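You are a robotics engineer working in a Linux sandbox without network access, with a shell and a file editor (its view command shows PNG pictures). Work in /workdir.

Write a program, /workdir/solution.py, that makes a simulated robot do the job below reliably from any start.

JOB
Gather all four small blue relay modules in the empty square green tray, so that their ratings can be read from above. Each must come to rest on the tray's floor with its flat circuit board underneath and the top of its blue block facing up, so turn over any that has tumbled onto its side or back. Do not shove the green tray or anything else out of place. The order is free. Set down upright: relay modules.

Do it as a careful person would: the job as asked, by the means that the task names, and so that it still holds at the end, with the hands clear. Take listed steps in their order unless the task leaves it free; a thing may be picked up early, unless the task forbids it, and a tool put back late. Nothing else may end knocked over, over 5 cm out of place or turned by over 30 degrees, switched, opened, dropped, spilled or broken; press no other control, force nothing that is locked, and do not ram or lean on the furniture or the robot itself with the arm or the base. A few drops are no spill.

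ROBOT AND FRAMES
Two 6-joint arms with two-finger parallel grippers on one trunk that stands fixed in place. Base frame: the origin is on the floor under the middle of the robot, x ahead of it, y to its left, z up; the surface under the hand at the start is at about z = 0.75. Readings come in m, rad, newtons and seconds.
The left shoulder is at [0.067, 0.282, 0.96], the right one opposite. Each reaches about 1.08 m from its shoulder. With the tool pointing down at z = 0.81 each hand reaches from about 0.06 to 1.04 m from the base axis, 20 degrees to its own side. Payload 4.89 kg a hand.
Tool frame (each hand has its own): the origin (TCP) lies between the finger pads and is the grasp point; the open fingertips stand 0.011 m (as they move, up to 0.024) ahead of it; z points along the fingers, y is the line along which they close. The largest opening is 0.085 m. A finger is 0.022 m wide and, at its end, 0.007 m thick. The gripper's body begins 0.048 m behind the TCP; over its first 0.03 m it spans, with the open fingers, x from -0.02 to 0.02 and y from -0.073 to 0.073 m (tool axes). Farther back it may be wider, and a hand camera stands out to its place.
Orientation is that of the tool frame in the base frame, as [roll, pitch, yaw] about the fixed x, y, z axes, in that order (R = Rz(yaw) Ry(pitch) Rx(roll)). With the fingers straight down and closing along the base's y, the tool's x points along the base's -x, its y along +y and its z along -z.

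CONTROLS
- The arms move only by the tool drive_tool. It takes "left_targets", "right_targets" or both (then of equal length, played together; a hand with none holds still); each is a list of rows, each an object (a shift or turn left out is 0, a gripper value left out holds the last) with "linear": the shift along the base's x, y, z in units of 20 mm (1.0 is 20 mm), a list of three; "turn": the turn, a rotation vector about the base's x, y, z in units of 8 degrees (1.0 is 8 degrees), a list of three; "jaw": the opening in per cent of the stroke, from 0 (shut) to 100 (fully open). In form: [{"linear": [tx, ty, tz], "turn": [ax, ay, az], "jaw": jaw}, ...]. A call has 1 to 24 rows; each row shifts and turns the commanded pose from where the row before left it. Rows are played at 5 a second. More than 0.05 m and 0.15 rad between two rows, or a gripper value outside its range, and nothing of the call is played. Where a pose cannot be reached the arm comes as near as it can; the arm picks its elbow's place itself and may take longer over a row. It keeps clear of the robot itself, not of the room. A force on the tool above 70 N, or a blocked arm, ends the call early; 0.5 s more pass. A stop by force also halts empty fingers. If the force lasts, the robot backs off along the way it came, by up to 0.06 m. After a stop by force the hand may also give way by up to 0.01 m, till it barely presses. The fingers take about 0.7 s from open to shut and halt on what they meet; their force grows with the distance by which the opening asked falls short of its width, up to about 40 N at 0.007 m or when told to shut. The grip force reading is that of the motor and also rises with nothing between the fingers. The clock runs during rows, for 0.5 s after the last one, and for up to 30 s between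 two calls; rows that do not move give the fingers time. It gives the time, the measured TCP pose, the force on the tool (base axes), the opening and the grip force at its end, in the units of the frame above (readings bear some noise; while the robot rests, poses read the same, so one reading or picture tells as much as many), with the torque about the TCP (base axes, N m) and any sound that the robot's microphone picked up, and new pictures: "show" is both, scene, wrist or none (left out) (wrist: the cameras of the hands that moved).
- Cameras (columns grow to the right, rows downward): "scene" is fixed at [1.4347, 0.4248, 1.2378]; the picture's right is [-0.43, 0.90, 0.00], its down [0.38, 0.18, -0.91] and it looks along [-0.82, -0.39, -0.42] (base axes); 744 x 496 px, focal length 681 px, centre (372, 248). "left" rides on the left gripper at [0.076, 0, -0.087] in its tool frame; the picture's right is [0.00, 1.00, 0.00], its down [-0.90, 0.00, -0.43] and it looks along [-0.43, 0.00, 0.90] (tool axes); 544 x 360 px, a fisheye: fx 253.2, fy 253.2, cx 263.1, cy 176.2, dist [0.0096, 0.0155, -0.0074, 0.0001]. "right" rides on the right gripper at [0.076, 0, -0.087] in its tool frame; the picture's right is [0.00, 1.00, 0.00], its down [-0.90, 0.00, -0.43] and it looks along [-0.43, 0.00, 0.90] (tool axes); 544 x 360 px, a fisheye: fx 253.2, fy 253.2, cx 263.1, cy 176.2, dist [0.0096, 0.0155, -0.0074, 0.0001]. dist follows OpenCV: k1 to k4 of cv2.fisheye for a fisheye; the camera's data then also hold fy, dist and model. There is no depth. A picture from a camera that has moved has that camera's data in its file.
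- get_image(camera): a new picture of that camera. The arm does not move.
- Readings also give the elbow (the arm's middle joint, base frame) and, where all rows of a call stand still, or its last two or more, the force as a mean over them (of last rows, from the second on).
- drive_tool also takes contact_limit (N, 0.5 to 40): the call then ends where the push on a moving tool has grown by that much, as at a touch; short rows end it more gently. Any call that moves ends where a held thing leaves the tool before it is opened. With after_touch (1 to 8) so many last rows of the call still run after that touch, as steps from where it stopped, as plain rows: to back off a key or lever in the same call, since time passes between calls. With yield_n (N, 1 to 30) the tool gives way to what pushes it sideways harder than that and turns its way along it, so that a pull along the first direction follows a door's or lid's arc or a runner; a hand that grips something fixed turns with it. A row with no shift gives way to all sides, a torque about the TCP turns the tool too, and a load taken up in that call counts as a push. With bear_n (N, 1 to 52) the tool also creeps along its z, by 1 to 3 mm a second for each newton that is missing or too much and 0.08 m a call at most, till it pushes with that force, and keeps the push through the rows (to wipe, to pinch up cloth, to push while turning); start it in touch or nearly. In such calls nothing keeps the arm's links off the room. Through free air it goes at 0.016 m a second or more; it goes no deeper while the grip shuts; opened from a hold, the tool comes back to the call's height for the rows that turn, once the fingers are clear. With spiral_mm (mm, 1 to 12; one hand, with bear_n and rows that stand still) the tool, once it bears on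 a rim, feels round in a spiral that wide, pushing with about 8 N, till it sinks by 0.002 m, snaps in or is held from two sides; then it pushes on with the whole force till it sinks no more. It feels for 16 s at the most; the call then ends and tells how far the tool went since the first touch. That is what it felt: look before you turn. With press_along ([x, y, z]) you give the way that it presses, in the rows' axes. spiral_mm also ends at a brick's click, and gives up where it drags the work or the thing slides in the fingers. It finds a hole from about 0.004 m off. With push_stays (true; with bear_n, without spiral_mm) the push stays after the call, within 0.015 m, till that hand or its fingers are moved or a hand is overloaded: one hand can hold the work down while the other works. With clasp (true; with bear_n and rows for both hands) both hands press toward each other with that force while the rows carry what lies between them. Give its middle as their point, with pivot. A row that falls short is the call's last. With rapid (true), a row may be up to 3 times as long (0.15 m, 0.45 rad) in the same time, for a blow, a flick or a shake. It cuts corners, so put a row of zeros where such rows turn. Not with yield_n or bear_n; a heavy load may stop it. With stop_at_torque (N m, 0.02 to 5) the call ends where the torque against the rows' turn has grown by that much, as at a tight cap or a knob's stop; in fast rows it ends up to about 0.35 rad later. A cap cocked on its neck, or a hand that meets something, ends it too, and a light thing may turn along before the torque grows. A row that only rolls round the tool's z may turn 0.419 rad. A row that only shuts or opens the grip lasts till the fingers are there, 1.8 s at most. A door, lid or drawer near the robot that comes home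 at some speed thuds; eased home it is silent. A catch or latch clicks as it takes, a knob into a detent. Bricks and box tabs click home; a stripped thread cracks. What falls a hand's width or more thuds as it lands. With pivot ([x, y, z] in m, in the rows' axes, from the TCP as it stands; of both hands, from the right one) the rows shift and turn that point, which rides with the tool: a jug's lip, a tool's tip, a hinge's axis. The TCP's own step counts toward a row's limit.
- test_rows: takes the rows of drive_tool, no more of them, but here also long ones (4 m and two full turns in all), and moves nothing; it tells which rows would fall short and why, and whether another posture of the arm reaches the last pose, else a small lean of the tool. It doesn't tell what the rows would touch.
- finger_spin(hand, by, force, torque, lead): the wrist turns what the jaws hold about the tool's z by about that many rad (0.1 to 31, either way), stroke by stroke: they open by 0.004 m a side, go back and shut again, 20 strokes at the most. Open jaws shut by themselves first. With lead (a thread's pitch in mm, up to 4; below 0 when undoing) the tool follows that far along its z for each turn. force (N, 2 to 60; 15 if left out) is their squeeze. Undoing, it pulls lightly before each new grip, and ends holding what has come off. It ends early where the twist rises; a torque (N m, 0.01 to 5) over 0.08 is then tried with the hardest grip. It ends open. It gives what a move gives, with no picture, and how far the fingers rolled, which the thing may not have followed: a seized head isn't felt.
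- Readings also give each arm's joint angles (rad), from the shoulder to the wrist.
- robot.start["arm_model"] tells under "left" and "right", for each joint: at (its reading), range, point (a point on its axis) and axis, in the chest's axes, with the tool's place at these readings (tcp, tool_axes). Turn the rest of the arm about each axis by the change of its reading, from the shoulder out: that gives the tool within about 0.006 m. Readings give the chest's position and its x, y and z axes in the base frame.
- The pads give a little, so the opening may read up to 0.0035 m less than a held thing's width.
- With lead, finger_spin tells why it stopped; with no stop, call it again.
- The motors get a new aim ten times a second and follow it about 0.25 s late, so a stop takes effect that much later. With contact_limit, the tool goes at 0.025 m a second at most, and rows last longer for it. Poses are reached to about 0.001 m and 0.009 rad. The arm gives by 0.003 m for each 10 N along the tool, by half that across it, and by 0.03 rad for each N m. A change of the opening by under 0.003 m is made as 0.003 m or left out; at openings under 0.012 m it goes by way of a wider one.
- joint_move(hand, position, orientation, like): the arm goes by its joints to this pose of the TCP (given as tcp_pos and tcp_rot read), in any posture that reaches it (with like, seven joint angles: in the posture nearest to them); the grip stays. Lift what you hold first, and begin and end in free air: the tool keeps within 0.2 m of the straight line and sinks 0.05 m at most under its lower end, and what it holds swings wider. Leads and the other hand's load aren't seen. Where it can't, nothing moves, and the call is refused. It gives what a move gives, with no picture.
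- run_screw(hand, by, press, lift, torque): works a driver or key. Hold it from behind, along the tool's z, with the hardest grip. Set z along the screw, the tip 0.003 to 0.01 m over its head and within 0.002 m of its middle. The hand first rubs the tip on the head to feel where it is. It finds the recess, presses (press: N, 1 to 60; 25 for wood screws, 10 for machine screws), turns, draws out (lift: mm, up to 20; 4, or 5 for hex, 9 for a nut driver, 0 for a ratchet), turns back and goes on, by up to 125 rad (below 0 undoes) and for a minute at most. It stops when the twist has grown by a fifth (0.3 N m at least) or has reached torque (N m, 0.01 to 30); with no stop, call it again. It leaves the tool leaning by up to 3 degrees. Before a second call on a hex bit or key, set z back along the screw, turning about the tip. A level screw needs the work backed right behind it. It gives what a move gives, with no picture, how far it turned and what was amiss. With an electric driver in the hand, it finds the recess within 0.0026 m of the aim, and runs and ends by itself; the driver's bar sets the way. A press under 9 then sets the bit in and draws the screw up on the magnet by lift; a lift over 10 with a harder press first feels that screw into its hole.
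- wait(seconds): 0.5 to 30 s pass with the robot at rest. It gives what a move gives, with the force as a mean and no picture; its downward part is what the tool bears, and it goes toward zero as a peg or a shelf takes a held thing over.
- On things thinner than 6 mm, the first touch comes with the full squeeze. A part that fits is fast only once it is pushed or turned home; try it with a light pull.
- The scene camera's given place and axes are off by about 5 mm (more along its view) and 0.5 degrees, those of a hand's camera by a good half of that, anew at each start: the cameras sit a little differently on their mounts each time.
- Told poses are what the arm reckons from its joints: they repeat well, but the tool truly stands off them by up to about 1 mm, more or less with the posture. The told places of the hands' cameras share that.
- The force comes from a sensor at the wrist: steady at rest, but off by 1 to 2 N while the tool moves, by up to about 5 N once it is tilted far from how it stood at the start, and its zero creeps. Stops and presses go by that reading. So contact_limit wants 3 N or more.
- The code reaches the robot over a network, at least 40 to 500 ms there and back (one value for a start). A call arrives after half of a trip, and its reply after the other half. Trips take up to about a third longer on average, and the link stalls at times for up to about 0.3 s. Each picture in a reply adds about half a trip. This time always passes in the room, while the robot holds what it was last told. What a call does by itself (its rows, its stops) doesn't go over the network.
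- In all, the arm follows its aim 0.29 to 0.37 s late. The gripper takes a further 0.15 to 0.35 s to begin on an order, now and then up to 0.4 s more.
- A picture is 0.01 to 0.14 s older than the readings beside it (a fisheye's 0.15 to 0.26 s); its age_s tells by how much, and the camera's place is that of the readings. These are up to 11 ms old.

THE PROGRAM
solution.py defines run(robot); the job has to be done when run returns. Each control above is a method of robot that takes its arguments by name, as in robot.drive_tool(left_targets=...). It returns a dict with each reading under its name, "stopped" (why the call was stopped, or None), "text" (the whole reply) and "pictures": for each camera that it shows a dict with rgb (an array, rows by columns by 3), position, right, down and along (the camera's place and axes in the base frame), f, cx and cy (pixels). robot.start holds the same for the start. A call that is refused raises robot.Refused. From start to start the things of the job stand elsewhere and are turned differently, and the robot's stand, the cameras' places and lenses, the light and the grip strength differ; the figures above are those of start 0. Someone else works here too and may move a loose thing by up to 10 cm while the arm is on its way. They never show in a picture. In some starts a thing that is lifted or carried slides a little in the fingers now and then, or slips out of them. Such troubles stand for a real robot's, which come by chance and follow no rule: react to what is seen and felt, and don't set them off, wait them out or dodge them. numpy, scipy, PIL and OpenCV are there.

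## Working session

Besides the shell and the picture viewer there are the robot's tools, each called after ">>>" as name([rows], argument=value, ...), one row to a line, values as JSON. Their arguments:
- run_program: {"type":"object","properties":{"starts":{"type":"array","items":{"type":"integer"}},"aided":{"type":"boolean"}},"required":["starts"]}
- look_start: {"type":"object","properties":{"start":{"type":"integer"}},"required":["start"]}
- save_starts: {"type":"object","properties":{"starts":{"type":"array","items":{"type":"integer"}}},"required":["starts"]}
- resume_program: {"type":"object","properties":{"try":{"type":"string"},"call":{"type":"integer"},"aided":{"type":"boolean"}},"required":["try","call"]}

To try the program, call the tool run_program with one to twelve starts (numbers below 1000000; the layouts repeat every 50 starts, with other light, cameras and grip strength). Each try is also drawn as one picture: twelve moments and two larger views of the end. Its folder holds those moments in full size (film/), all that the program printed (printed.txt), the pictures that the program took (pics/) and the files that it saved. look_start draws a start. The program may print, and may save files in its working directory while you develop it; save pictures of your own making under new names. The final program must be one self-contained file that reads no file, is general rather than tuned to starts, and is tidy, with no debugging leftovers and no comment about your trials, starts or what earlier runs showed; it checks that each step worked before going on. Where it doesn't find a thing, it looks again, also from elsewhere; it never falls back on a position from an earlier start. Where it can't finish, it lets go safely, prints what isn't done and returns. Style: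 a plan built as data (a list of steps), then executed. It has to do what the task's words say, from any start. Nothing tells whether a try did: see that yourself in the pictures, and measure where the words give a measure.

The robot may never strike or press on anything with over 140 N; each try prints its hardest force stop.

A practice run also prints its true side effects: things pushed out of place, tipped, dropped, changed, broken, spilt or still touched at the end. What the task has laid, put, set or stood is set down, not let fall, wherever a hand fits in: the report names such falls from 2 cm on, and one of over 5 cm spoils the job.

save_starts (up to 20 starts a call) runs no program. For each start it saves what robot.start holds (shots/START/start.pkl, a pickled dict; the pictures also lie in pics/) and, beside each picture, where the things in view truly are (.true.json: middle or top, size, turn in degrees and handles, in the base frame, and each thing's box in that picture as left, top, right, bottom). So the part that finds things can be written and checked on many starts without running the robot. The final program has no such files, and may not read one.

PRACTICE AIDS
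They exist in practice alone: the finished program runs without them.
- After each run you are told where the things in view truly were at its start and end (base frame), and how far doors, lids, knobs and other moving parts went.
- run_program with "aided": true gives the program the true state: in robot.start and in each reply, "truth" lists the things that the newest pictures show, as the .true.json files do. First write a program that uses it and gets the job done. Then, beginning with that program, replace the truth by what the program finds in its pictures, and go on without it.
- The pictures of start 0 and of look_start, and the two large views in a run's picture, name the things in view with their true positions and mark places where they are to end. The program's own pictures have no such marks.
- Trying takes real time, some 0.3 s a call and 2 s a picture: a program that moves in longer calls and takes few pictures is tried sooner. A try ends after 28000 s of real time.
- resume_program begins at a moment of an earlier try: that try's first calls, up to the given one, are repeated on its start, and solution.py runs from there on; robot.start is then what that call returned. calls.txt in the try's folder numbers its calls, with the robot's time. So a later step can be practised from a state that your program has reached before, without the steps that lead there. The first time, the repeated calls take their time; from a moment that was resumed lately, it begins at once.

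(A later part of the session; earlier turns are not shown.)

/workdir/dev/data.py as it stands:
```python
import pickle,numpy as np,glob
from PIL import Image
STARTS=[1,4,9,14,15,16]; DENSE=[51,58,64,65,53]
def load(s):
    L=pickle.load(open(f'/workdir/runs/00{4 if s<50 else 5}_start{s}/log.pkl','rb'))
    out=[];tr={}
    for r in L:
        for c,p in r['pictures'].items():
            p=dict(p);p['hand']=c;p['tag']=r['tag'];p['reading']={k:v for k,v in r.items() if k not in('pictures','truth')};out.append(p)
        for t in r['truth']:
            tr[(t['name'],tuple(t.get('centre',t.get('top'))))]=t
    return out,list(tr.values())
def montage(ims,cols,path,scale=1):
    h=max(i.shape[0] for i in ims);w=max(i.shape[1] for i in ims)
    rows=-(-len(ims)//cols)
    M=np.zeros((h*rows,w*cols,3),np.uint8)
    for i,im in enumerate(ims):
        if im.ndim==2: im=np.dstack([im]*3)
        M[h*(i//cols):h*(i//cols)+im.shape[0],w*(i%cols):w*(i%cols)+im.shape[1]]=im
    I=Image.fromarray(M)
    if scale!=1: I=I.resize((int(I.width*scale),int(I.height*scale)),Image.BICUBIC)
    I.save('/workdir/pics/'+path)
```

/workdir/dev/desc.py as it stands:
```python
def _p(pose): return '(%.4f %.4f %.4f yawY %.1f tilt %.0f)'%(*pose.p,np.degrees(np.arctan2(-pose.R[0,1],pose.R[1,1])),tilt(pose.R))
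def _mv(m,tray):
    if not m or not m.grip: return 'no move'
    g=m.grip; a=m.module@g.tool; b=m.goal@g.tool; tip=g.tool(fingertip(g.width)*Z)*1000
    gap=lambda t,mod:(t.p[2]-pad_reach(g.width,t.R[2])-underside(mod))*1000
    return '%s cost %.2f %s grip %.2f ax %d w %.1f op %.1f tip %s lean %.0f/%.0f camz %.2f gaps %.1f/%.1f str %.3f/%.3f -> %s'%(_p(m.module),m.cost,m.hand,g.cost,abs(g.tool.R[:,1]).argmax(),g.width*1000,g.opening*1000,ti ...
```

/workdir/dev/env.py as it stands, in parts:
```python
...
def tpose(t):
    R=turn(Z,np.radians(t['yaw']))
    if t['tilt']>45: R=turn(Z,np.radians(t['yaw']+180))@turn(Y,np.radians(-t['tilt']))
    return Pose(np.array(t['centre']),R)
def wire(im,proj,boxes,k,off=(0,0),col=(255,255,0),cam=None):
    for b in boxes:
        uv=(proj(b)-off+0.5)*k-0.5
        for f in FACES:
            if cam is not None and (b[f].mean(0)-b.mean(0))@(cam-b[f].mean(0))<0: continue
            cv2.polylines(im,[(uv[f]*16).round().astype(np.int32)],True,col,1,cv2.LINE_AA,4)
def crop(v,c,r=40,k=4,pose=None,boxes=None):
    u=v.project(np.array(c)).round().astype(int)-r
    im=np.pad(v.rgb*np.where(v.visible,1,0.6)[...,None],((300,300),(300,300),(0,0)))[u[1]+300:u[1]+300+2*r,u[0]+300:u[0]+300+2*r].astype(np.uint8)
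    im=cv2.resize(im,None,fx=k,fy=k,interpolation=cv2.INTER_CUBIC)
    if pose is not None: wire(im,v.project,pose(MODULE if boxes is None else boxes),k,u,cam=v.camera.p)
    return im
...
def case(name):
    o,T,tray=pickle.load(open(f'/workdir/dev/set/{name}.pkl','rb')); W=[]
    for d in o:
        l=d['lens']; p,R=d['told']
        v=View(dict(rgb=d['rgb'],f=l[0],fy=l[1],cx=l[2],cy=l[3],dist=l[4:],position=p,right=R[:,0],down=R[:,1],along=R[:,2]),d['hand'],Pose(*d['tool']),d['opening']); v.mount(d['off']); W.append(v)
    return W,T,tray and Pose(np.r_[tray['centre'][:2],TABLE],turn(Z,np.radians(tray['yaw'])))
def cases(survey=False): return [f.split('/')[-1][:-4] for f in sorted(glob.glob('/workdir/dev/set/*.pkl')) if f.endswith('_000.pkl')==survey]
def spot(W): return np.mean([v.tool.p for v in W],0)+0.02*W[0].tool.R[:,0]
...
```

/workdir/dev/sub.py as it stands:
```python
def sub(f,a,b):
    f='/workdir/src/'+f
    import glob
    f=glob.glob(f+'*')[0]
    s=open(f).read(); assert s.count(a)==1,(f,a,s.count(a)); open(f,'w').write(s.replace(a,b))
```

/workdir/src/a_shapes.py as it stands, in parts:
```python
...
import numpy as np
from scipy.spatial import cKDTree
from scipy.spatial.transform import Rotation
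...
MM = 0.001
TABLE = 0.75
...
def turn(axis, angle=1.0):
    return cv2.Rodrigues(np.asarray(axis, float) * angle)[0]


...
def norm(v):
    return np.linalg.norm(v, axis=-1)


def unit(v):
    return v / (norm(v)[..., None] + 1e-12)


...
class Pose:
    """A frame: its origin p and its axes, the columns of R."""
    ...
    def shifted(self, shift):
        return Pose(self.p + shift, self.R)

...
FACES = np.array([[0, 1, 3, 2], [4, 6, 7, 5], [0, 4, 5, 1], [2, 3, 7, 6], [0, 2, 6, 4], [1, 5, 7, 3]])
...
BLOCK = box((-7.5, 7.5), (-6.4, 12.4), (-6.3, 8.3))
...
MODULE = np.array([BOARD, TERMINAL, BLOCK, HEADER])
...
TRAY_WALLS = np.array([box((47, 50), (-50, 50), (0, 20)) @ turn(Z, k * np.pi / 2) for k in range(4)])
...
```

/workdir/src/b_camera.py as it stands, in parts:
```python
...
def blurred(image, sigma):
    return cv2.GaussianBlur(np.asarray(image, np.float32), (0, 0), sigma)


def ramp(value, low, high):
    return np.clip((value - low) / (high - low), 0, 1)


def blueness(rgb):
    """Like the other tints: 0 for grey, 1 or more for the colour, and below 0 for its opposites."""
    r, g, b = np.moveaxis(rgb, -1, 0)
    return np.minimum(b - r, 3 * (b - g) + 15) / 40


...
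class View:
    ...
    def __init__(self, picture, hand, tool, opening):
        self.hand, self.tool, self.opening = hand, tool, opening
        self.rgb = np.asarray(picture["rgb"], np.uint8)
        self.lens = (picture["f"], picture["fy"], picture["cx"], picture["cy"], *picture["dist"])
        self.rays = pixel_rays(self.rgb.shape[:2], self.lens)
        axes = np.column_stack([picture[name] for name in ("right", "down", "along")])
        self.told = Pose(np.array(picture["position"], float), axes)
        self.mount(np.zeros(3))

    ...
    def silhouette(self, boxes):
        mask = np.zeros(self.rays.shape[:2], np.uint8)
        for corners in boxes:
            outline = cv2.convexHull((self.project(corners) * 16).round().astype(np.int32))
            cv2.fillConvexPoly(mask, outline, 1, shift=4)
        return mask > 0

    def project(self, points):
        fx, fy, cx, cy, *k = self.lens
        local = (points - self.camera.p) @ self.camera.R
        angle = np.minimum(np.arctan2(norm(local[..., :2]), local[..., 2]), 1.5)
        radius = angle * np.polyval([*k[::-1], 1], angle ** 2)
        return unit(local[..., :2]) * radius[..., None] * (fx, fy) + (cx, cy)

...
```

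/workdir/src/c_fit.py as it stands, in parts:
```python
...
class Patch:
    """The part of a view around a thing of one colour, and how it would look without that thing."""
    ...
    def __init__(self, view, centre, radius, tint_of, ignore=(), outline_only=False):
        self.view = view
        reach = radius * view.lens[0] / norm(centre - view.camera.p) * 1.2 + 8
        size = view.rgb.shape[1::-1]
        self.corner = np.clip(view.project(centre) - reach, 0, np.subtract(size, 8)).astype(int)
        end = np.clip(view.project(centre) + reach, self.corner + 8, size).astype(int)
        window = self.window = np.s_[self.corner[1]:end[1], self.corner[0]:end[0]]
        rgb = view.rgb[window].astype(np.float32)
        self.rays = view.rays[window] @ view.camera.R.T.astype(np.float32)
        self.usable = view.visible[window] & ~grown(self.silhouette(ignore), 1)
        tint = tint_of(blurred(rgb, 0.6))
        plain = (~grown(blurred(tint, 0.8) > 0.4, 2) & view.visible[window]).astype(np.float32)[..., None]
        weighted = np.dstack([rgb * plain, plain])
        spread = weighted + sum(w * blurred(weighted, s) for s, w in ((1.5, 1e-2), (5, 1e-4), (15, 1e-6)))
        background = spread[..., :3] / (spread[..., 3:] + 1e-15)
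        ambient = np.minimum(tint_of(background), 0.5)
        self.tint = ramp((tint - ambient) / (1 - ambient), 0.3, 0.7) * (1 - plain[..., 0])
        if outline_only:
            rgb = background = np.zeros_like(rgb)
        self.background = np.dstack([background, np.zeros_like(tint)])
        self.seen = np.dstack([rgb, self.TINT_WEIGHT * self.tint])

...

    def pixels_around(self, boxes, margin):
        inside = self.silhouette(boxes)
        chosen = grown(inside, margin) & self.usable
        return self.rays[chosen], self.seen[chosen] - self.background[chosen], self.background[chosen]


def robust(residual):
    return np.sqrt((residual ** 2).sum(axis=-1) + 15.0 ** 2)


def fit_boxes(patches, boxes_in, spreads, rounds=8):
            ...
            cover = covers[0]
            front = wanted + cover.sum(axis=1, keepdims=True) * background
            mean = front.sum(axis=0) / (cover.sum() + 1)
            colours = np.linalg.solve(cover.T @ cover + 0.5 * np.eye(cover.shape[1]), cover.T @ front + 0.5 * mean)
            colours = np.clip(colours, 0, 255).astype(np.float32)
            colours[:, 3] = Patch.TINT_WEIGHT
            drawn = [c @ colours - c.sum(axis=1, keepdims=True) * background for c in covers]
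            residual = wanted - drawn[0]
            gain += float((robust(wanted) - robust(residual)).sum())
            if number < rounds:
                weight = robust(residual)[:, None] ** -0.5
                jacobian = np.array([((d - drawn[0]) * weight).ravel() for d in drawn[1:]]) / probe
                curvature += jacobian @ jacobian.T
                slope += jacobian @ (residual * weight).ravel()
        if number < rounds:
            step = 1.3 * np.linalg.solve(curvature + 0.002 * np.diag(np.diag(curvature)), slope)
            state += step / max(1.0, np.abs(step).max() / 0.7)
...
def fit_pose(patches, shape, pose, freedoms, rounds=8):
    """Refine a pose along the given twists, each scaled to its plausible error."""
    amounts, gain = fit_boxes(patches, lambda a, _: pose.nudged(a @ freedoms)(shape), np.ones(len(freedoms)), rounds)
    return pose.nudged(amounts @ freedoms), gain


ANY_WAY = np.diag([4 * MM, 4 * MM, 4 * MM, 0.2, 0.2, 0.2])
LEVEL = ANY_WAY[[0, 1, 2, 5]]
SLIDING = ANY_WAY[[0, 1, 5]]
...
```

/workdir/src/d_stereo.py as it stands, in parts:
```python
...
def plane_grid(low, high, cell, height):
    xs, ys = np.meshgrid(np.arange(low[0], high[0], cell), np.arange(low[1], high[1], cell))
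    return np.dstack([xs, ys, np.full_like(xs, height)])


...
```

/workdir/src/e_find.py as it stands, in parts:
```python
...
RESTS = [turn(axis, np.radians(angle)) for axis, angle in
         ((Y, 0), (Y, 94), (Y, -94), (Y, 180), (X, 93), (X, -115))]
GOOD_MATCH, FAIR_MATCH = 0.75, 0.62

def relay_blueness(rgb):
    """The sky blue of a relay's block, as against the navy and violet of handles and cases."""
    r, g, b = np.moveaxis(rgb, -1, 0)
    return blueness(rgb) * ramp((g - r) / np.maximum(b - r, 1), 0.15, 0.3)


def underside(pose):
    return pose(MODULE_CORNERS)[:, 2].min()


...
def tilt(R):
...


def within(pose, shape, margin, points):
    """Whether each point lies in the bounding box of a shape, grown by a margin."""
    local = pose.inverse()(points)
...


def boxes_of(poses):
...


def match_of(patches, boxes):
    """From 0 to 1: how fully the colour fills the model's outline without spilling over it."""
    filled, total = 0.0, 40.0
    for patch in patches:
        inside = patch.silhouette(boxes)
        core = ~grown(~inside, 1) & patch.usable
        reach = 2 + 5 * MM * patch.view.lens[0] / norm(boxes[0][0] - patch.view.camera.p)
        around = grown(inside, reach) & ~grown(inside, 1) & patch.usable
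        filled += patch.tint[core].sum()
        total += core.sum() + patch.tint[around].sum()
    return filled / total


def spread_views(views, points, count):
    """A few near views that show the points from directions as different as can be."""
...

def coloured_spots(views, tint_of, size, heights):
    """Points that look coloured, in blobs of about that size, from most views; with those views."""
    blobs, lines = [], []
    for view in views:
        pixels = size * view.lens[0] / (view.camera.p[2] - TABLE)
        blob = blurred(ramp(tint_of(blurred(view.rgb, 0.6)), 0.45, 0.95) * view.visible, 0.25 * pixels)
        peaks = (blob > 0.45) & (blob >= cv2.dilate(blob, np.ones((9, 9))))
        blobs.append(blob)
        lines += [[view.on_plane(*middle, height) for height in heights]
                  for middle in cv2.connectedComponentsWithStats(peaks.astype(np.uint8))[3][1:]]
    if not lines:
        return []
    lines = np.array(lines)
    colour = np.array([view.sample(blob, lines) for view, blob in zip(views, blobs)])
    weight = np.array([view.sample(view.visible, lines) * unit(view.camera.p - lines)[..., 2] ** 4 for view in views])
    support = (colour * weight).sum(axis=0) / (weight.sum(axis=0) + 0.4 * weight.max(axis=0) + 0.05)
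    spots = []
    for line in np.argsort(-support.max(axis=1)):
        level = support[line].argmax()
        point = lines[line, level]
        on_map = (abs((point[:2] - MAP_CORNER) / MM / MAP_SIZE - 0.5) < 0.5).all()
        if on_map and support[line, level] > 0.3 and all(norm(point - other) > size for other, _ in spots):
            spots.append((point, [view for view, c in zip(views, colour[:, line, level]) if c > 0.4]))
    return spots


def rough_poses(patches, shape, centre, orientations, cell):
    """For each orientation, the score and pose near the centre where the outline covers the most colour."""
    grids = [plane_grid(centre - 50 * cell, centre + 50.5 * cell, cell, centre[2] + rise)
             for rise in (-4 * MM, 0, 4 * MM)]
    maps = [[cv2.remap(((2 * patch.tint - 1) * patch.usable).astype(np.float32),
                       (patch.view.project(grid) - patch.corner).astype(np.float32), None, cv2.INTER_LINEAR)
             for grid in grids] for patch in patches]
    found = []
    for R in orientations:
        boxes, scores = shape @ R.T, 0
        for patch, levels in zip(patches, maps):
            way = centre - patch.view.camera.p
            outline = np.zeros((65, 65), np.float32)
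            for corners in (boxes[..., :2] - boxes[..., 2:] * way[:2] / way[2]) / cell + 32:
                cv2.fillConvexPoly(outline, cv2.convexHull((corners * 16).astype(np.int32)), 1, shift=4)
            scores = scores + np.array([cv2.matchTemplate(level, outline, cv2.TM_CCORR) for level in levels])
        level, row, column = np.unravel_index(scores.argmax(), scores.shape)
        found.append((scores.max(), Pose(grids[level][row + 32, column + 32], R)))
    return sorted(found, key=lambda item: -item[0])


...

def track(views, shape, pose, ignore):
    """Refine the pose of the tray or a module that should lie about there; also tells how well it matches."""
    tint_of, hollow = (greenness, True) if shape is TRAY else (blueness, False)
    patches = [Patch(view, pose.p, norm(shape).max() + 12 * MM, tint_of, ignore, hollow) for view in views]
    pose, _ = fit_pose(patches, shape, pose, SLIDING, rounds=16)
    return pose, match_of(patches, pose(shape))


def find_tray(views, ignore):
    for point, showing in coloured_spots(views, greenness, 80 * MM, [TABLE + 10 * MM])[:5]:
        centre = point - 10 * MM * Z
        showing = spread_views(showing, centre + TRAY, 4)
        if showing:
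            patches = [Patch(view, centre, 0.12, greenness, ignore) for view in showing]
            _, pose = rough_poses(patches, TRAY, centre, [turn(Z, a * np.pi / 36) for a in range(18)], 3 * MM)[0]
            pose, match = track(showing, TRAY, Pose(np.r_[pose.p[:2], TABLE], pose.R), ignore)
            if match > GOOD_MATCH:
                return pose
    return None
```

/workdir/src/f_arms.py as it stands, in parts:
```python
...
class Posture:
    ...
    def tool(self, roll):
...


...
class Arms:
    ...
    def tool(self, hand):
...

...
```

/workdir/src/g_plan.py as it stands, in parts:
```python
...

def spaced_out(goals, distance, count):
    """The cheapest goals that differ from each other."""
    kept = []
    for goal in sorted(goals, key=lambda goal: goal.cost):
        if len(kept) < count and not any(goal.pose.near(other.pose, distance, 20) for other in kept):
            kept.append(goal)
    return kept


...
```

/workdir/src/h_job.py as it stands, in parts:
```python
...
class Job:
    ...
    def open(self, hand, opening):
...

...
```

View /workdir/pics/t32.png

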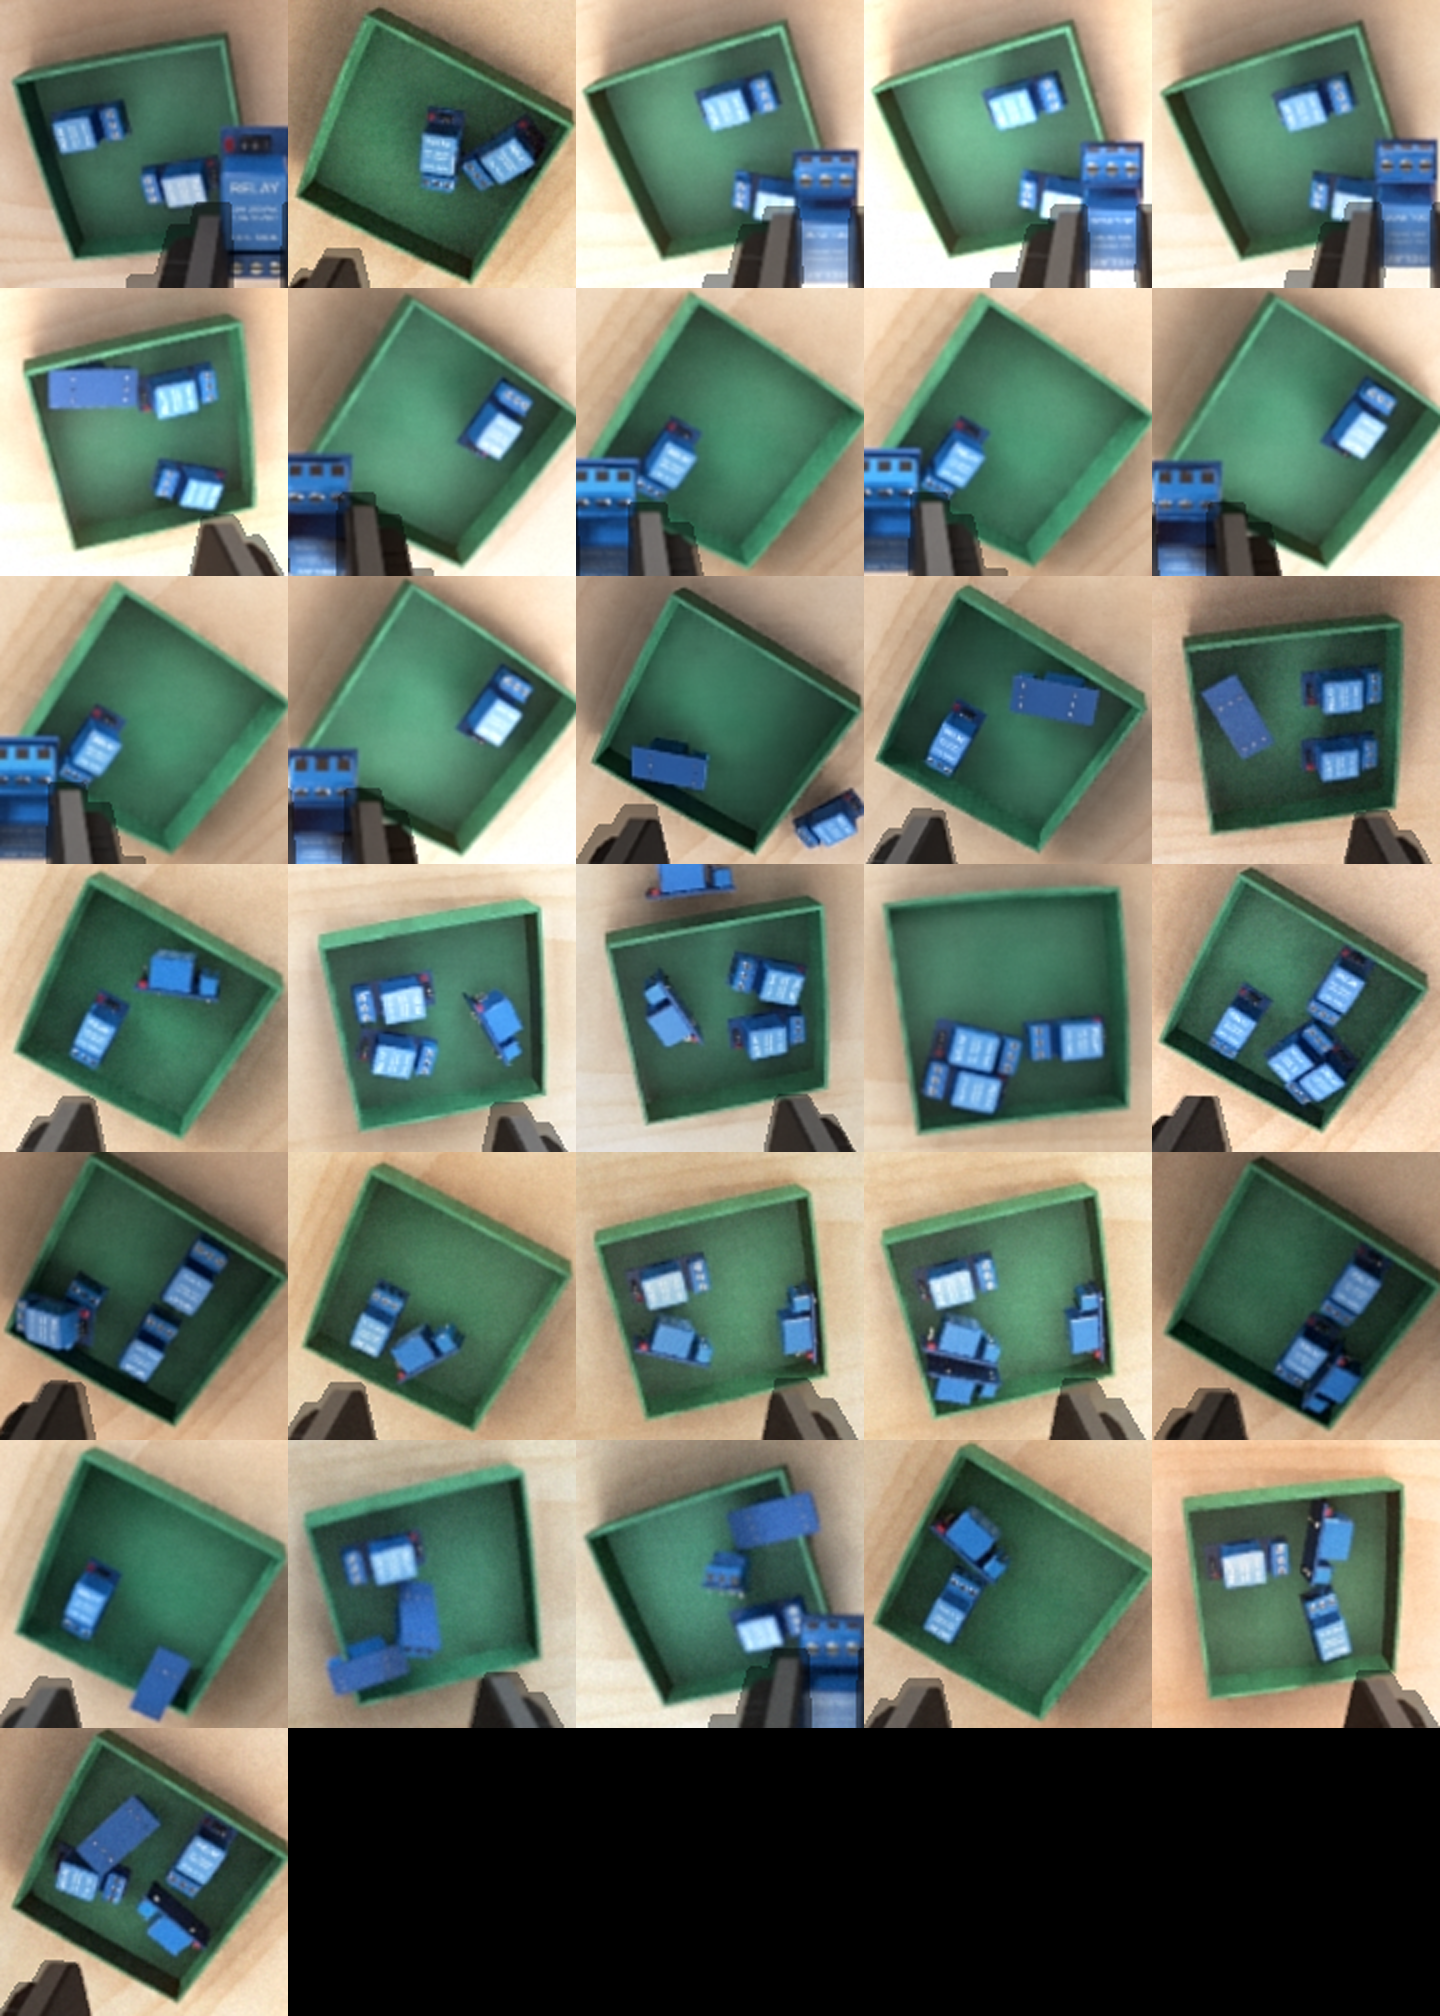

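```bash
cd /workdir/dev; cp -r ../src src_v8; cat > e.py <<'EOF'
from sub import sub
sub('b_','''        self.lens = (picture["f"]''','''        self.glare = blurred(self.rgb, 0.6)[..., 1:].min(axis=2) > 240  # too bright to show a colour
        self.lens = (picture["f"]''')
sub('c_','''(1 - plain[..., 0])
''','''(1 - plain[..., 0])
        self.likely = np.maximum(self.tint, 0.45 * view.glare[window])
''')
sub('c_','self.TINT_WEIGHT * self.tint])','self.TINT_WEIGHT * self.likely])')
sub('c_','''    def pixels_around''','''    def hide_behind(self, walls, centre):
        """Leave out the pixels that show a wall standing between the camera and the centre."""
        between = [wall for wall in walls if np.prod(([self.view.camera.p, centre] - wall[0]) @ (wall[4] - wall[0])) < 0]
        self.usable &= ~(self.silhouette(between) & (self.tint < 0.5))

    def pixels_around''')
sub('c_','gain += float((robust(wanted) - robust(residual)).sum())','gain += float((robust(wanted[:, 3:]) - robust(residual)).sum())')
s=open('/workdir/src/e_find.py').read()
a=s.index('def rough_poses'); b=s.index('def track')
s=s[:a]+'''def template(boxes, way, cell):
    """How boxes show on a level plane, seen along a way: their outline, and their light top and dark sides."""
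    image = np.zeros((65, 65, 2), np.float32)
    faces = boxes[:, FACES]
    outward = unit(faces.mean(axis=2) - boxes.mean(axis=1, keepdims=True))
    outlines = (((faces[..., :2] - faces[..., 2:] * way[:2] / way[2]) / cell + 32) * 16).astype(np.int32)
    light = ramp(outward[..., 2], 0.2, 0.9) * ramp(faces[..., 2].max(axis=2), -6 * MM, 0)
    for index in np.argsort(-boxes.mean(axis=1) @ way):
        for face in np.flatnonzero(outward[index] @ way < 0):
            cv2.fillConvexPoly(image, outlines[index, face], (1, light[index, face] - 0.5), shift=4)
    return image


def rough_poses(patches, shape, centre, orientations, cell):
    """For each orientation, the score and pose near the centre where its template fits best."""
    grids = [plane_grid(centre - 50 * cell, centre + 50.5 * cell, cell, centre[2] + rise)
             for rise in (-4 * MM, 0, 4 * MM)]
    maps = [[patch.redrawn(grid) for grid in grids] for patch in patches]
    found = []
    for R in orientations:
        scores = 0
        for patch, levels in zip(patches, maps):
            image = template(shape @ R.T, centre - patch.view.camera.p, cell)
            scores = scores + np.array([cv2.matchTemplate(level, image, cv2.TM_CCORR) for level in levels])
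        level, row, column = np.unravel_index(scores.argmax(), scores.shape)
        found.append((scores.max(), Pose(grids[level][row + 32, column + 32], R)))
    return sorted(found, key=lambda item: -item[0])


def distinct(ranked, metres, degrees, count):
    """The first few of the ranked pairs of a number and a pose, leaving out those like an earlier one."""
    kept = []
    for item in ranked:
        if len(kept) < count and not any(item[1].near(other, metres, degrees) for _, other in kept):
            kept.append(item)
    return kept


def module_at(views, centre, others, walls):
    """The pose of the module near a point, whichever way it lies, and how well it matches."""
    def best_fits(poses, freedoms, rounds):
        return sorted((fit_pose(patches, MODULE, pose, freedoms, rounds) for pose in poses), key=lambda fit: -fit[1])

    patches = [Patch(view, centre, 40 * MM, blueness, boxes_of(others))
               for view in spread_views(views, centre + BLOCK, 4)]
    if len(patches) < 2:
        return None, 0.0
    for patch in patches:
        patch.hide_behind(walls, centre)
    guesses = []
    for rest in RESTS:
        headings = [turn(Z, k * np.pi / 12) @ rest for k in range(24)]
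        guesses += distinct(rough_poses(patches, MODULE, centre, headings, MM), 1, 60, 2)
    bar = 0.75 * max(score for score, _ in guesses)
    if bar < 100:
        return None, 0.0
    starts = [pose for pose, _ in best_fits([pose for score, pose in guesses if score >= bar], LEVEL, 7)[:3]]
    flat, flat_gain = fit_pose(patches, MODULE, starts[0], LEVEL)
    if ALWAYS or match_of(patches, flat(MODULE)) < SURE_MATCH or underside(flat) > TABLE + 4 * MM:
        starts += [pose for _, pose in distinct(rough_poses(patches, MODULE, flat.p, ALL_WAYS, MM), 1, 45, 5)]
    leaning, leaning_gain = best_fits(starts, ANY_WAY, 12)[0]
    pose = leaning if leaning_gain > 1.03 * flat_gain and not leaning.near(flat, 1, 8) else flat
    match, height = match_of(patches, pose(MODULE)), underside(pose) - TABLE
    DBG.append((leaning_gain / flat_gain, match_of(patches, flat(MODULE)), match))
    if pose is flat and height < 1.5 * MM:
        pose, _ = fit_pose(patches, MODULE, pose.shifted(-height * Z), SLIDING, rounds=5)
    return pose, match if height > -8 * MM else 0.0


def find_modules(views, known, wanted, walls, decoys, hints=()):
    """The poses and matches of up to so many modules other than the known ones.

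    Where good matches are too few, fair ones are taken too, unless they lie at a known decoy.
    """
    found, tried = {}, []

    def places():
        yield from ((hint, views) for hint in hints)
        count = None
        while count != len(found):  # a module may show as a spot of its own only once its neighbour is known
            count = len(found)
            yield from coloured_spots(views, relay_blueness, 17 * MM, SPOT_HEIGHTS, boxes_of([*known, *found]))[:20]

    def enough():
        return sum(match > GOOD_MATCH for match in found.values()) >= wanted

    for point, showing in places() if wanted else ():
        if (all(norm(point - other) > 5 * MM for other in tried)
                and not any(within(pose, MODULE, 2 * MM, point) for pose in [*known, *found])):
            tried.append(point)
            pose, match = module_at(showing, point, [*known, *found], walls)
            if match > GOOD_MATCH or match > FAIR_MATCH and all(norm(pose.p - decoy) > 0.02 for decoy in decoys):
                found[pose] = match
        if enough():
            break
    for old in sorted(found, key=found.get):
        if found[old] < SURE_MATCH and sum(old.near(other, 0.05, 360) for other in found) > 1:
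            del found[old]
            pose, match = module_at(views, old.p, [*known, *found], walls)
            if match > FAIR_MATCH:
                found[pose] = match
    return dict(sorted(found.items(), key=lambda item: -item[1])[:wanted])


'''+s[b:]
open('/workdir/src/e_find.py','w').write(s)
sub('e_','GOOD_MATCH, FAIR_MATCH = 0.75, 0.62','''ALL_WAYS = Rotation.from_quat([np.insert(rest, k, 1) for k in range(4)
                               for rest in itertools.product(np.tan(np.radians([-36, -18, 0, 18, 36])), repeat=3)]).as_matrix()
SURE_MATCH, GOOD_MATCH, FAIR_MATCH = 0.88, 0.75, 0.62
SPOT_HEIGHTS = TABLE + np.arange(9, 150, 3) * MM
ALWAYS = False; DBG = []''')
sub('e_','filled += patch.tint[core].sum()','filled += patch.likely[core].sum()')
sub('e_','def coloured_spots(views, tint_of, size, heights):','def coloured_spots(views, tint_of, size, heights, ignore=()):')
sub('e_','''    blobs, lines = [], []
    for view in views:
        pixels = size * view.lens[0] / (view.camera.p[2] - TABLE)
        blob = blurred(ramp(tint_of(blurred(view.rgb, 0.6)), 0.45, 0.95) * view.visible, 0.25 * pixels)
''','''    blobs, lines = [], []
    for view in views:
        pixels = size * view.lens[0] / (view.camera.p[2] - TABLE)
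        tint = ramp(tint_of(blurred(view.rgb, 0.6)), 0.45, 0.95)
        blob = blurred(tint * (view.visible & ~view.silhouette(ignore)), 0.25 * pixels)
''')
sub('g_','''def spaced_out(goals, distance, count):
    """The cheapest goals that differ from each other."""
    kept = []
    for goal in sorted(goals, key=lambda goal: goal.cost):
        if len(kept) < count and not any(goal.pose.near(other.pose, distance, 20) for other in kept):
            kept.append(goal)
    return kept
''','''def spaced_out(goals, distance, count):
    """The cheapest goals that differ from each other."""
    return distinct(sorted(goals, key=lambda goal: goal.cost), distance, 20, count)
''')
EOF
python e.py; cat > t33.py <<'EOF'
from env import *
import env
from multiprocessing import Pool
def one(c):
    W,T,tray=case(c); t0=time.process_time(); DBG.clear()
    if any(t['centre'][2]>0.82 for t in T): return
    sv=len(W)>4
    near=[t for t in T if sv or norm((spot(W)-t['centre'])[:2])<0.085]
    known=[tpose(t) for t in T if t not in near]
    F=find_modules(W,known,len(near),tray(TRAY_WALLS) if tray else [],[])
    s='%s %.0fs'%(c,time.process_time()-t0); bad=False; ims=[]
    for t in near:
        if not F: s+=' NONE'; bad=True; continue
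        p=min(F,key=lambda p:norm(p.p-t['centre'])); e=norm(p.p-t['centre'])*1000
        yaw=(np.degrees(np.arctan2(p.R[1,0],p.R[0,0]))-t['yaw']+180)%360-180
        ok=e<4.5 and abs(tilt(p.R)-t['tilt'])<9 and (abs(yaw)<6 or abs(t['tilt']-90)<10 and abs(abs(yaw)-90)>80)
        s+=' | %se%.1f t%d/%.0f y%.0f m%.2f'%('' if ok else 'BAD ',e,t['tilt'],tilt(p.R),yaw,F[p]); bad|=not ok or F[p]<0.78
    if bad: s+='\n      '+' '.join('(%.2f %.2f %.2f)'%d for d in DBG[:9])
    return c,s,bad,[(p.p,p.R,m) for p,m in F.items()],time.process_time()-t0
if __name__=='__main__':
    a=sys.argv[1]
    C=open('hard.txt').read().split() if a=='hard' else cases(True) if a=='survey' else cases() if a=='all' else [c for c in cases()+cases(True) if any(x in c for x in sys.argv[1:])]
    R=[r for r in Pool(2).map(one,C,1) if r]
    for r in R:
        if r[2] or len(R)<8: print(r[1])
    print(len(R),'cases',sum(r[2] for r in R),'bad; mean s %.1f'%np.mean([r[4] for r in R])); pickle.dump({r[0]:r[3] for r in R},open('t33.pkl','wb'))
EOF
python - <<'EOF'
h=open('/workdir/dev/hard.txt').read().split()
drop=[c for c in h if c.startswith('008_start66') and int(c[-3:])>410]
open('/workdir/dev/hard.txt','w').write(' '.join(c for c in h if c not in drop))
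EOF
time OMP_NUM_THREADS=1 python t33.py hard
```

```text
multiprocessing.pool.RemoteTraceback: 
"""
Traceback (most recent call last):
  File "/workdir/dev/t33.py", line 10, in one
    F=find_modules(W,known,len(near),tray(TRAY_WALLS) if tray else [],[])
  File "/workdir/src/e_find.py", line 190, in find_modules
    pose, match = module_at(showing, point, [*known, *found], walls)
                  ~~~~~~~~~^^^^^^^^^^^^^^^^^^^^^^^^^^^^^^^^^^^^^^^^^
  File "/workdir/src/e_find.py", line 152, in module_at
    guesses += distinct(rough_poses(patches, MODULE, centre, headings, MM), 1, 60, 2)
                        ~~~~~~~~~~~^^^^^^^^^^^^^^^^^^^^^^^^^^^^^^^^^^^^^^^
  File "/workdir/src/e_find.py", line 117, in rough_poses
    maps = [[patch.redrawn(grid) for grid in grids] for patch in patches]
             ^^^^^^^^^^^^^
AttributeError: 'Patch' object has no attribute 'redrawn'
"""

The above exception was the direct cause of the following exception:

Traceback (most recent call last):
  File "/workdir/dev/t33.py", line 23, in <module>
    R=[r for r in Pool(2).map(one,C,1) if r]
                  ~~~~~~~~~~~^^^^^^^^^
AttributeError: 'Patch' object has no attribute 'redrawn'

real	0m2.180s
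user	0m3.485s
sys	0m0.234s
```

```bash
cd /workdir/dev; cat > e.py <<'EOF'
from sub import sub
sub('c_','''    def pixels_around''','''    def redrawn(self, grid):
        """At a grid of points, from -1 to 1: whether the thing shows there, and whether it is light or dark."""
        brightness = self.seen[..., :3].mean(axis=2) + 5
        usual = np.average(np.log(brightness), weights=self.tint * self.usable + 1e-9)
        layers = np.dstack([2 * self.likely - 1, np.tanh(3 * (np.log(brightness) - usual)) * self.tint])
        return cv2.remap((layers * self.usable[..., None]).astype(np.float32),
                         (self.view.project(grid) - self.corner).astype(np.float32), None, cv2.INTER_LINEAR)

    def pixels_around''')
sub('e_','Patch(view, centre, 0.12, greenness, ignore)','Patch(view, centre, 0.12, greenness, ignore, outline_only=True)')
EOF
python e.py; time OMP_NUM_THREADS=1 python t33.py hard
```

```text
multiprocessing.pool.RemoteTraceback: 
"""
Traceback (most recent call last):
  File "/workdir/dev/t33.py", line 10, in one
    F=find_modules(W,known,len(near),tray(TRAY_WALLS) if tray else [],[])
  File "/workdir/src/e_find.py", line 190, in find_modules
    pose, match = module_at(showing, point, [*known, *found], walls)
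                  ~~~~~~~~~^^^^^^^^^^^^^^^^^^^^^^^^^^^^^^^^^^^^^^^^^
  File "/workdir/src/e_find.py", line 152, in module_at
    guesses += distinct(rough_poses(patches, MODULE, centre, headings, MM), 1, 60, 2)
                        ~~~~~~~~~~~^^^^^^^^^^^^^^^^^^^^^^^^^^^^^^^^^^^^^^^
  File "/workdir/src/e_find.py", line 122, in rough_poses
    image = template(shape @ R.T, centre - patch.view.camera.p, cell)
  File "/workdir/src/e_find.py", line 109, in template
    cv2.fillConvexPoly(image, outlines[index, face], (1, light[index, face] - 0.5), shift=4)
    ~~~~~~~~~~~~~~~~~~^^^^^^^^^^^^^^^^^^^^^^^^^^^^^^^^^^^^^^^^^^^^^^^^^^^^^^^^^^^^^^^^^^^^^^
cv2.error: OpenCV(4.12.0) /io/opencv/modules/imgproc/src/drawing.cpp:2404: error: (-215:Assertion failed) points.checkVector(2, CV_32S) >= 0 in function 'fillConvexPoly'

"""

The above exception was the direct cause of the following exception:

Traceback (most recent call last):
  File "/workdir/dev/t33.py", line 23, in <module>
    R=[r for r in Pool(2).map(one,C,1) if r]
                  ~~~~~~~~~~~^^^^^^^^^
cv2.error: OpenCV(4.12.0) /io/opencv/modules/imgproc/src/drawing.cpp:2404: error: (-215:Assertion failed) points.checkVector(2, CV_32S) >= 0 in function 'fillConvexPoly'


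real	0m2.361s
user	0m4.063s
sys	0m0.131s
```

```bash
cd /workdir/dev; python -c "
from sub import sub
sub('e_','+ 32) * 16).astype(np.int32)','+ 32) * 16).astype(np.int32, order=\"C\")')"; time OMP_NUM_THREADS=1 python t33.py hard 2>&1 | tail -40
```

```text
011_start113_323 40s | BAD e38.4 t0/0 y-163 m0.91 | BAD e4.6 t0/0 y-0 m0.91 | BAD e53.9 t0/0 y20 m0.81 | e3.8 t0/0 y-0 m0.81
      (1.08 0.61 0.61) (1.00 0.81 0.81) (1.01 0.91 0.91) (1.19 0.65 0.65) (1.17 0.70 0.71)
013_start159_188 11s | BAD e26.1 t94/0 y-150 m0.83 | e0.6 t0/0 y0 m0.83
      (1.00 0.83 0.83)
29 cases 2 bad; mean s 30.7
real	7m56.929s
user	14m52.246s
sys	0m0.419s
```

```bash
cd /workdir/dev; cat > t34.py <<'EOF'
from env import *
F=pickle.load(open('t33.pkl','rb')); ims=[]
for c in sys.argv[1:]:
    W,T,tray=case(c); print(c,[(t['centre'],t['yaw'],t['tilt']) for t in T],W[0].tool.R.T@(W[0].camera.p-W[0].told.p)); print([_p(Pose(p,R))+' %.2f'%m for p,R,m in F[c]])
    cen=np.r_[spot(W)[:2],0.76]
    for v in W:
        im=crop(v,cen,66,3); u=v.project(cen).round().astype(int)-66
        for p,R,m in F[c]: wire(im,v.project,Pose(p,R)(MODULE),3,u,cam=v.camera.p)
        ims.append(im)
    for v in W:
        w=copy.copy(v); b=blurred(v.rgb,0.6); w.rgb=np.dstack([ramp(blueness(b),0,1),ramp(relay_blueness(b),0,1),v.glare])*255; ims.append(crop(w,cen,66,3))
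montage(ims,4,'t34.png')
EOF
OMP_NUM_THREADS=1 python t34.py 011_start113_323 013_start159_188
```

```text
011_start113_323 [([0.63, 0.201, 0.761], -65.0, 0), ([0.657, 0.18, 0.761], 132.0, 0), ([0.623, 0.217, 0.761], 115.0, 0), ([0.601, 0.171, 0.761], 135.0, 0)] [ 0.0013  0.0039 -0.0007]
['(0.6589 0.1758 0.7612 yawY 131.5 tilt 0) 0.91', '(0.6021 0.1673 0.7610 yawY 134.6 tilt 0) 0.81', '(0.8182 0.0855 0.8145 yawY -34.0 tilt 151) 0.71', '(0.7677 0.0350 0.8035 yawY -179.6 tilt 80) 0.65']
013_start159_188 [([0.877, -0.283, 0.762], -51.0, 0), ([0.649, -0.009, 0.758], 161.0, 94), ([0.689, 0.085, 0.76], -75.0, 94), ([0.671, 0.104, 0.761], 135.0, 0)] [-0.0003  0.002  -0.0001]
['(0.6715 0.1044 0.7609 yawY 135.3 tilt 0) 0.83']
```

View /workdir/pics/t34.png

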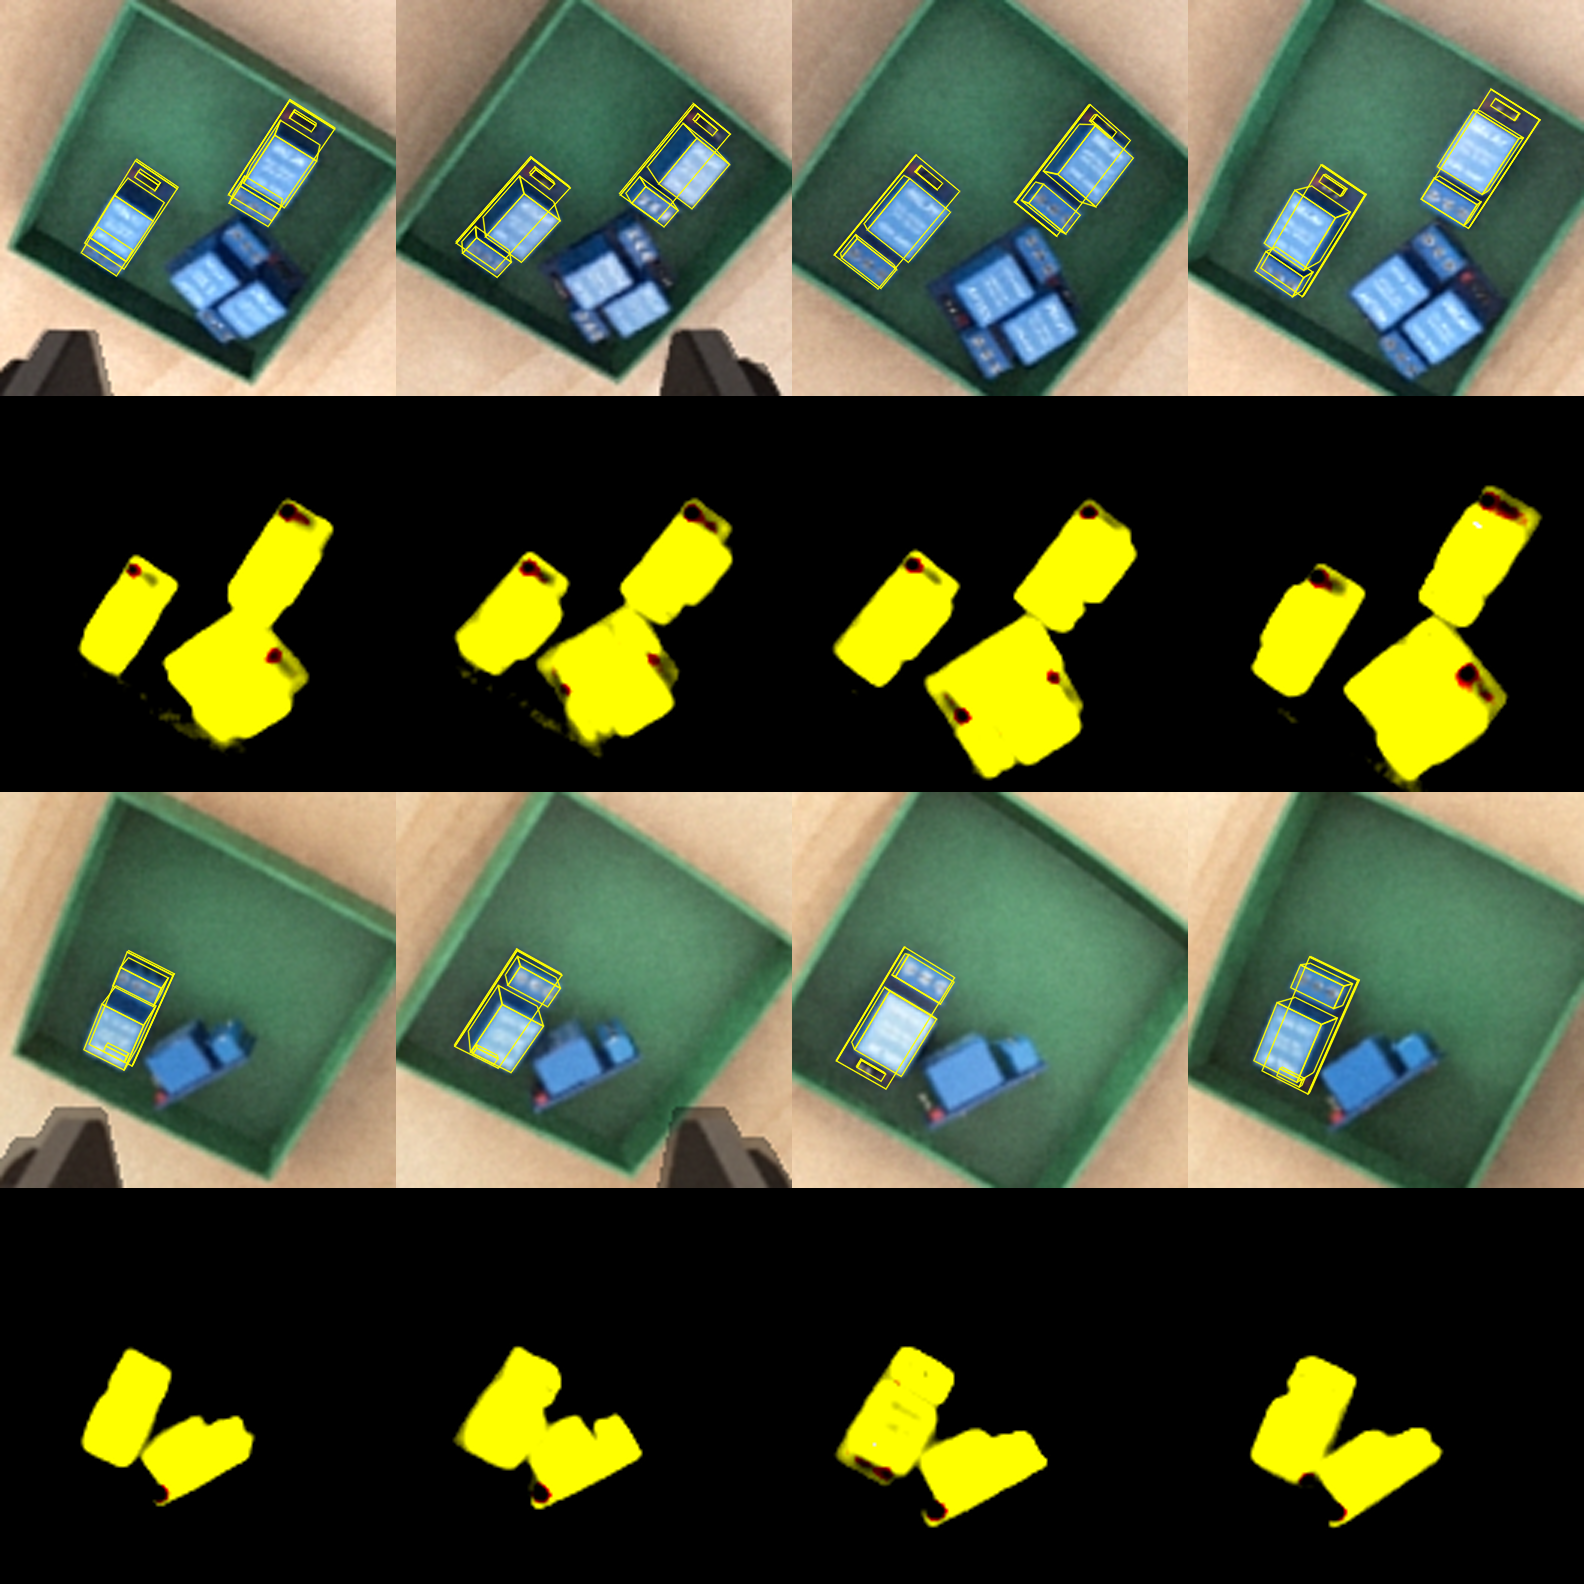

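```bash
cd /workdir/dev; cat > e.py <<'EOF'
from sub import sub
s=open('/workdir/src/e_find.py').read()
a=s.index('def template'); b=s.index('def distinct')
s=s[:a]+'''def templates(boxes, ways, cell):
    """How boxes show on a level plane, seen along each way: their outline, and their light top and dark sides."""
    images = np.zeros((len(ways), 64, 64, 2), np.float32)
    faces = boxes[:, FACES]
    outward = unit(faces.mean(axis=2) - boxes.mean(axis=1, keepdims=True))
    light = ramp(outward[..., 2], 0.2, 0.9) * ramp(faces[..., 2].max(axis=2), -6 * MM, 0) - 0.5
    for image, way in zip(images, ways):
        outlines = ((faces[..., :2] - faces[..., 2:] * way[:2] / way[2]) / cell + 32) * 16
        for index in np.argsort(-boxes.mean(axis=1) @ way):
            for face in np.flatnonzero(outward[index] @ way < 0):
                cv2.fillConvexPoly(image, outlines[index, face].astype(np.int32), (1, light[index, face]), shift=4)
    return images


def rough_poses(patches, shape, centre, orientations):
    """For each orientation, the score and pose near the centre where its templates fit best; the best first."""
    cell, ways = norm(shape).max() / 16, [centre - patch.view.camera.p for patch in patches]
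    grids = [plane_grid(centre - 32 * cell, centre + 31.5 * cell, cell, centre[2] + rise * MM) for rise in (-4, 0, 4)]
    maps = fft.rfft2([[patch.redrawn(grid) for patch in patches] for grid in grids], axes=(2, 3))
    found = []
    for R in orientations:
        wanted = fft.rfft2(templates(shape @ R.T, ways, cell), axes=(1, 2)).conj()
        scores = fft.fftshift(fft.irfft2(np.einsum("lvrck,vrck->lrc", maps, wanted)), axes=(1, 2))[:, 19:46, 19:46]
        level, row, column = np.unravel_index(scores.argmax(), scores.shape)
        found.append((scores.max(), Pose(grids[level][row + 19, column + 19], R)))
    return sorted(found, key=lambda item: -item[0])


'''+s[b:]
s=s.replace('headings, MM)','headings)').replace('ALL_WAYS, MM)','ALL_WAYS)').replace('range(18)], 3 * MM)','range(18)])').replace('if bar < 100','if bar < 50')
open('/workdir/src/e_find.py','w').write(s)
sub('a_','from scipy.spatial import cKDTree','from scipy import fft\nfrom scipy.spatial import cKDTree')
EOF
python e.py; cat > t35.py <<'EOF'
from env import *
import cProfile,pstats
W,T,tray=case('013_start159_188')
S=coloured_spots(W,relay_blueness,17*MM,SPOT_HEIGHTS)
print([(p.round(3),len(s)) for p,s in S])
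pr=cProfile.Profile(); pr.enable()
p,m=module_at(W,np.array([0.689,0.085,0.76]),[],tray(TRAY_WALLS)); print(_p(p),m)
pr.disable(); pstats.Stats(pr).sort_stats('cumtime').print_stats(9)
EOF
OMP_NUM_THREADS=1 python t35.py 2>&1 | grep -v '^$' | cut -c1-250
```

```text
[(array([0.689, 0.085, 0.762]), 4), (array([0.67 , 0.102, 0.762]), 4), (array([ 0.65 , -0.006,  0.762]), 4)]
(0.6715 0.1044 0.7609 yawY 135.3 tilt 0) 0.8331803153875491
         1200841 function calls (1189217 primitive calls) in 2.342 seconds
   Ordered by: cumulative time
   List reduced from 252 to 9 due to restriction <9>
   ncalls  tottime  percall  cumtime  percall filename:lineno(function)
        1    0.001    0.001    2.342    2.342 /workdir/src/e_find.py:137(module_at)
       17    0.000    0.000    1.747    0.103 /workdir/src/c_fit.py:119(fit_pose)
       17    0.227    0.013    1.746    0.103 /workdir/src/c_fit.py:79(fit_boxes)
12125/509    0.005    0.000    1.674    0.003 {built-in method builtins.sorted}
        2    0.000    0.000    1.673    0.837 /workdir/src/e_find.py:139(best_fits)
       18    0.000    0.000    1.673    0.093 /workdir/src/e_find.py:140(<genexpr>)
     4036    0.591    0.000    1.180    0.000 /workdir/src/c_fit.py:5(face_cover)
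        7    0.010    0.001    0.568    0.081 /workdir/src/e_find.py:114(rough_poses)
      644    0.107    0.000    0.263    0.000 /workdir/src/e_find.py:100(templates)
```

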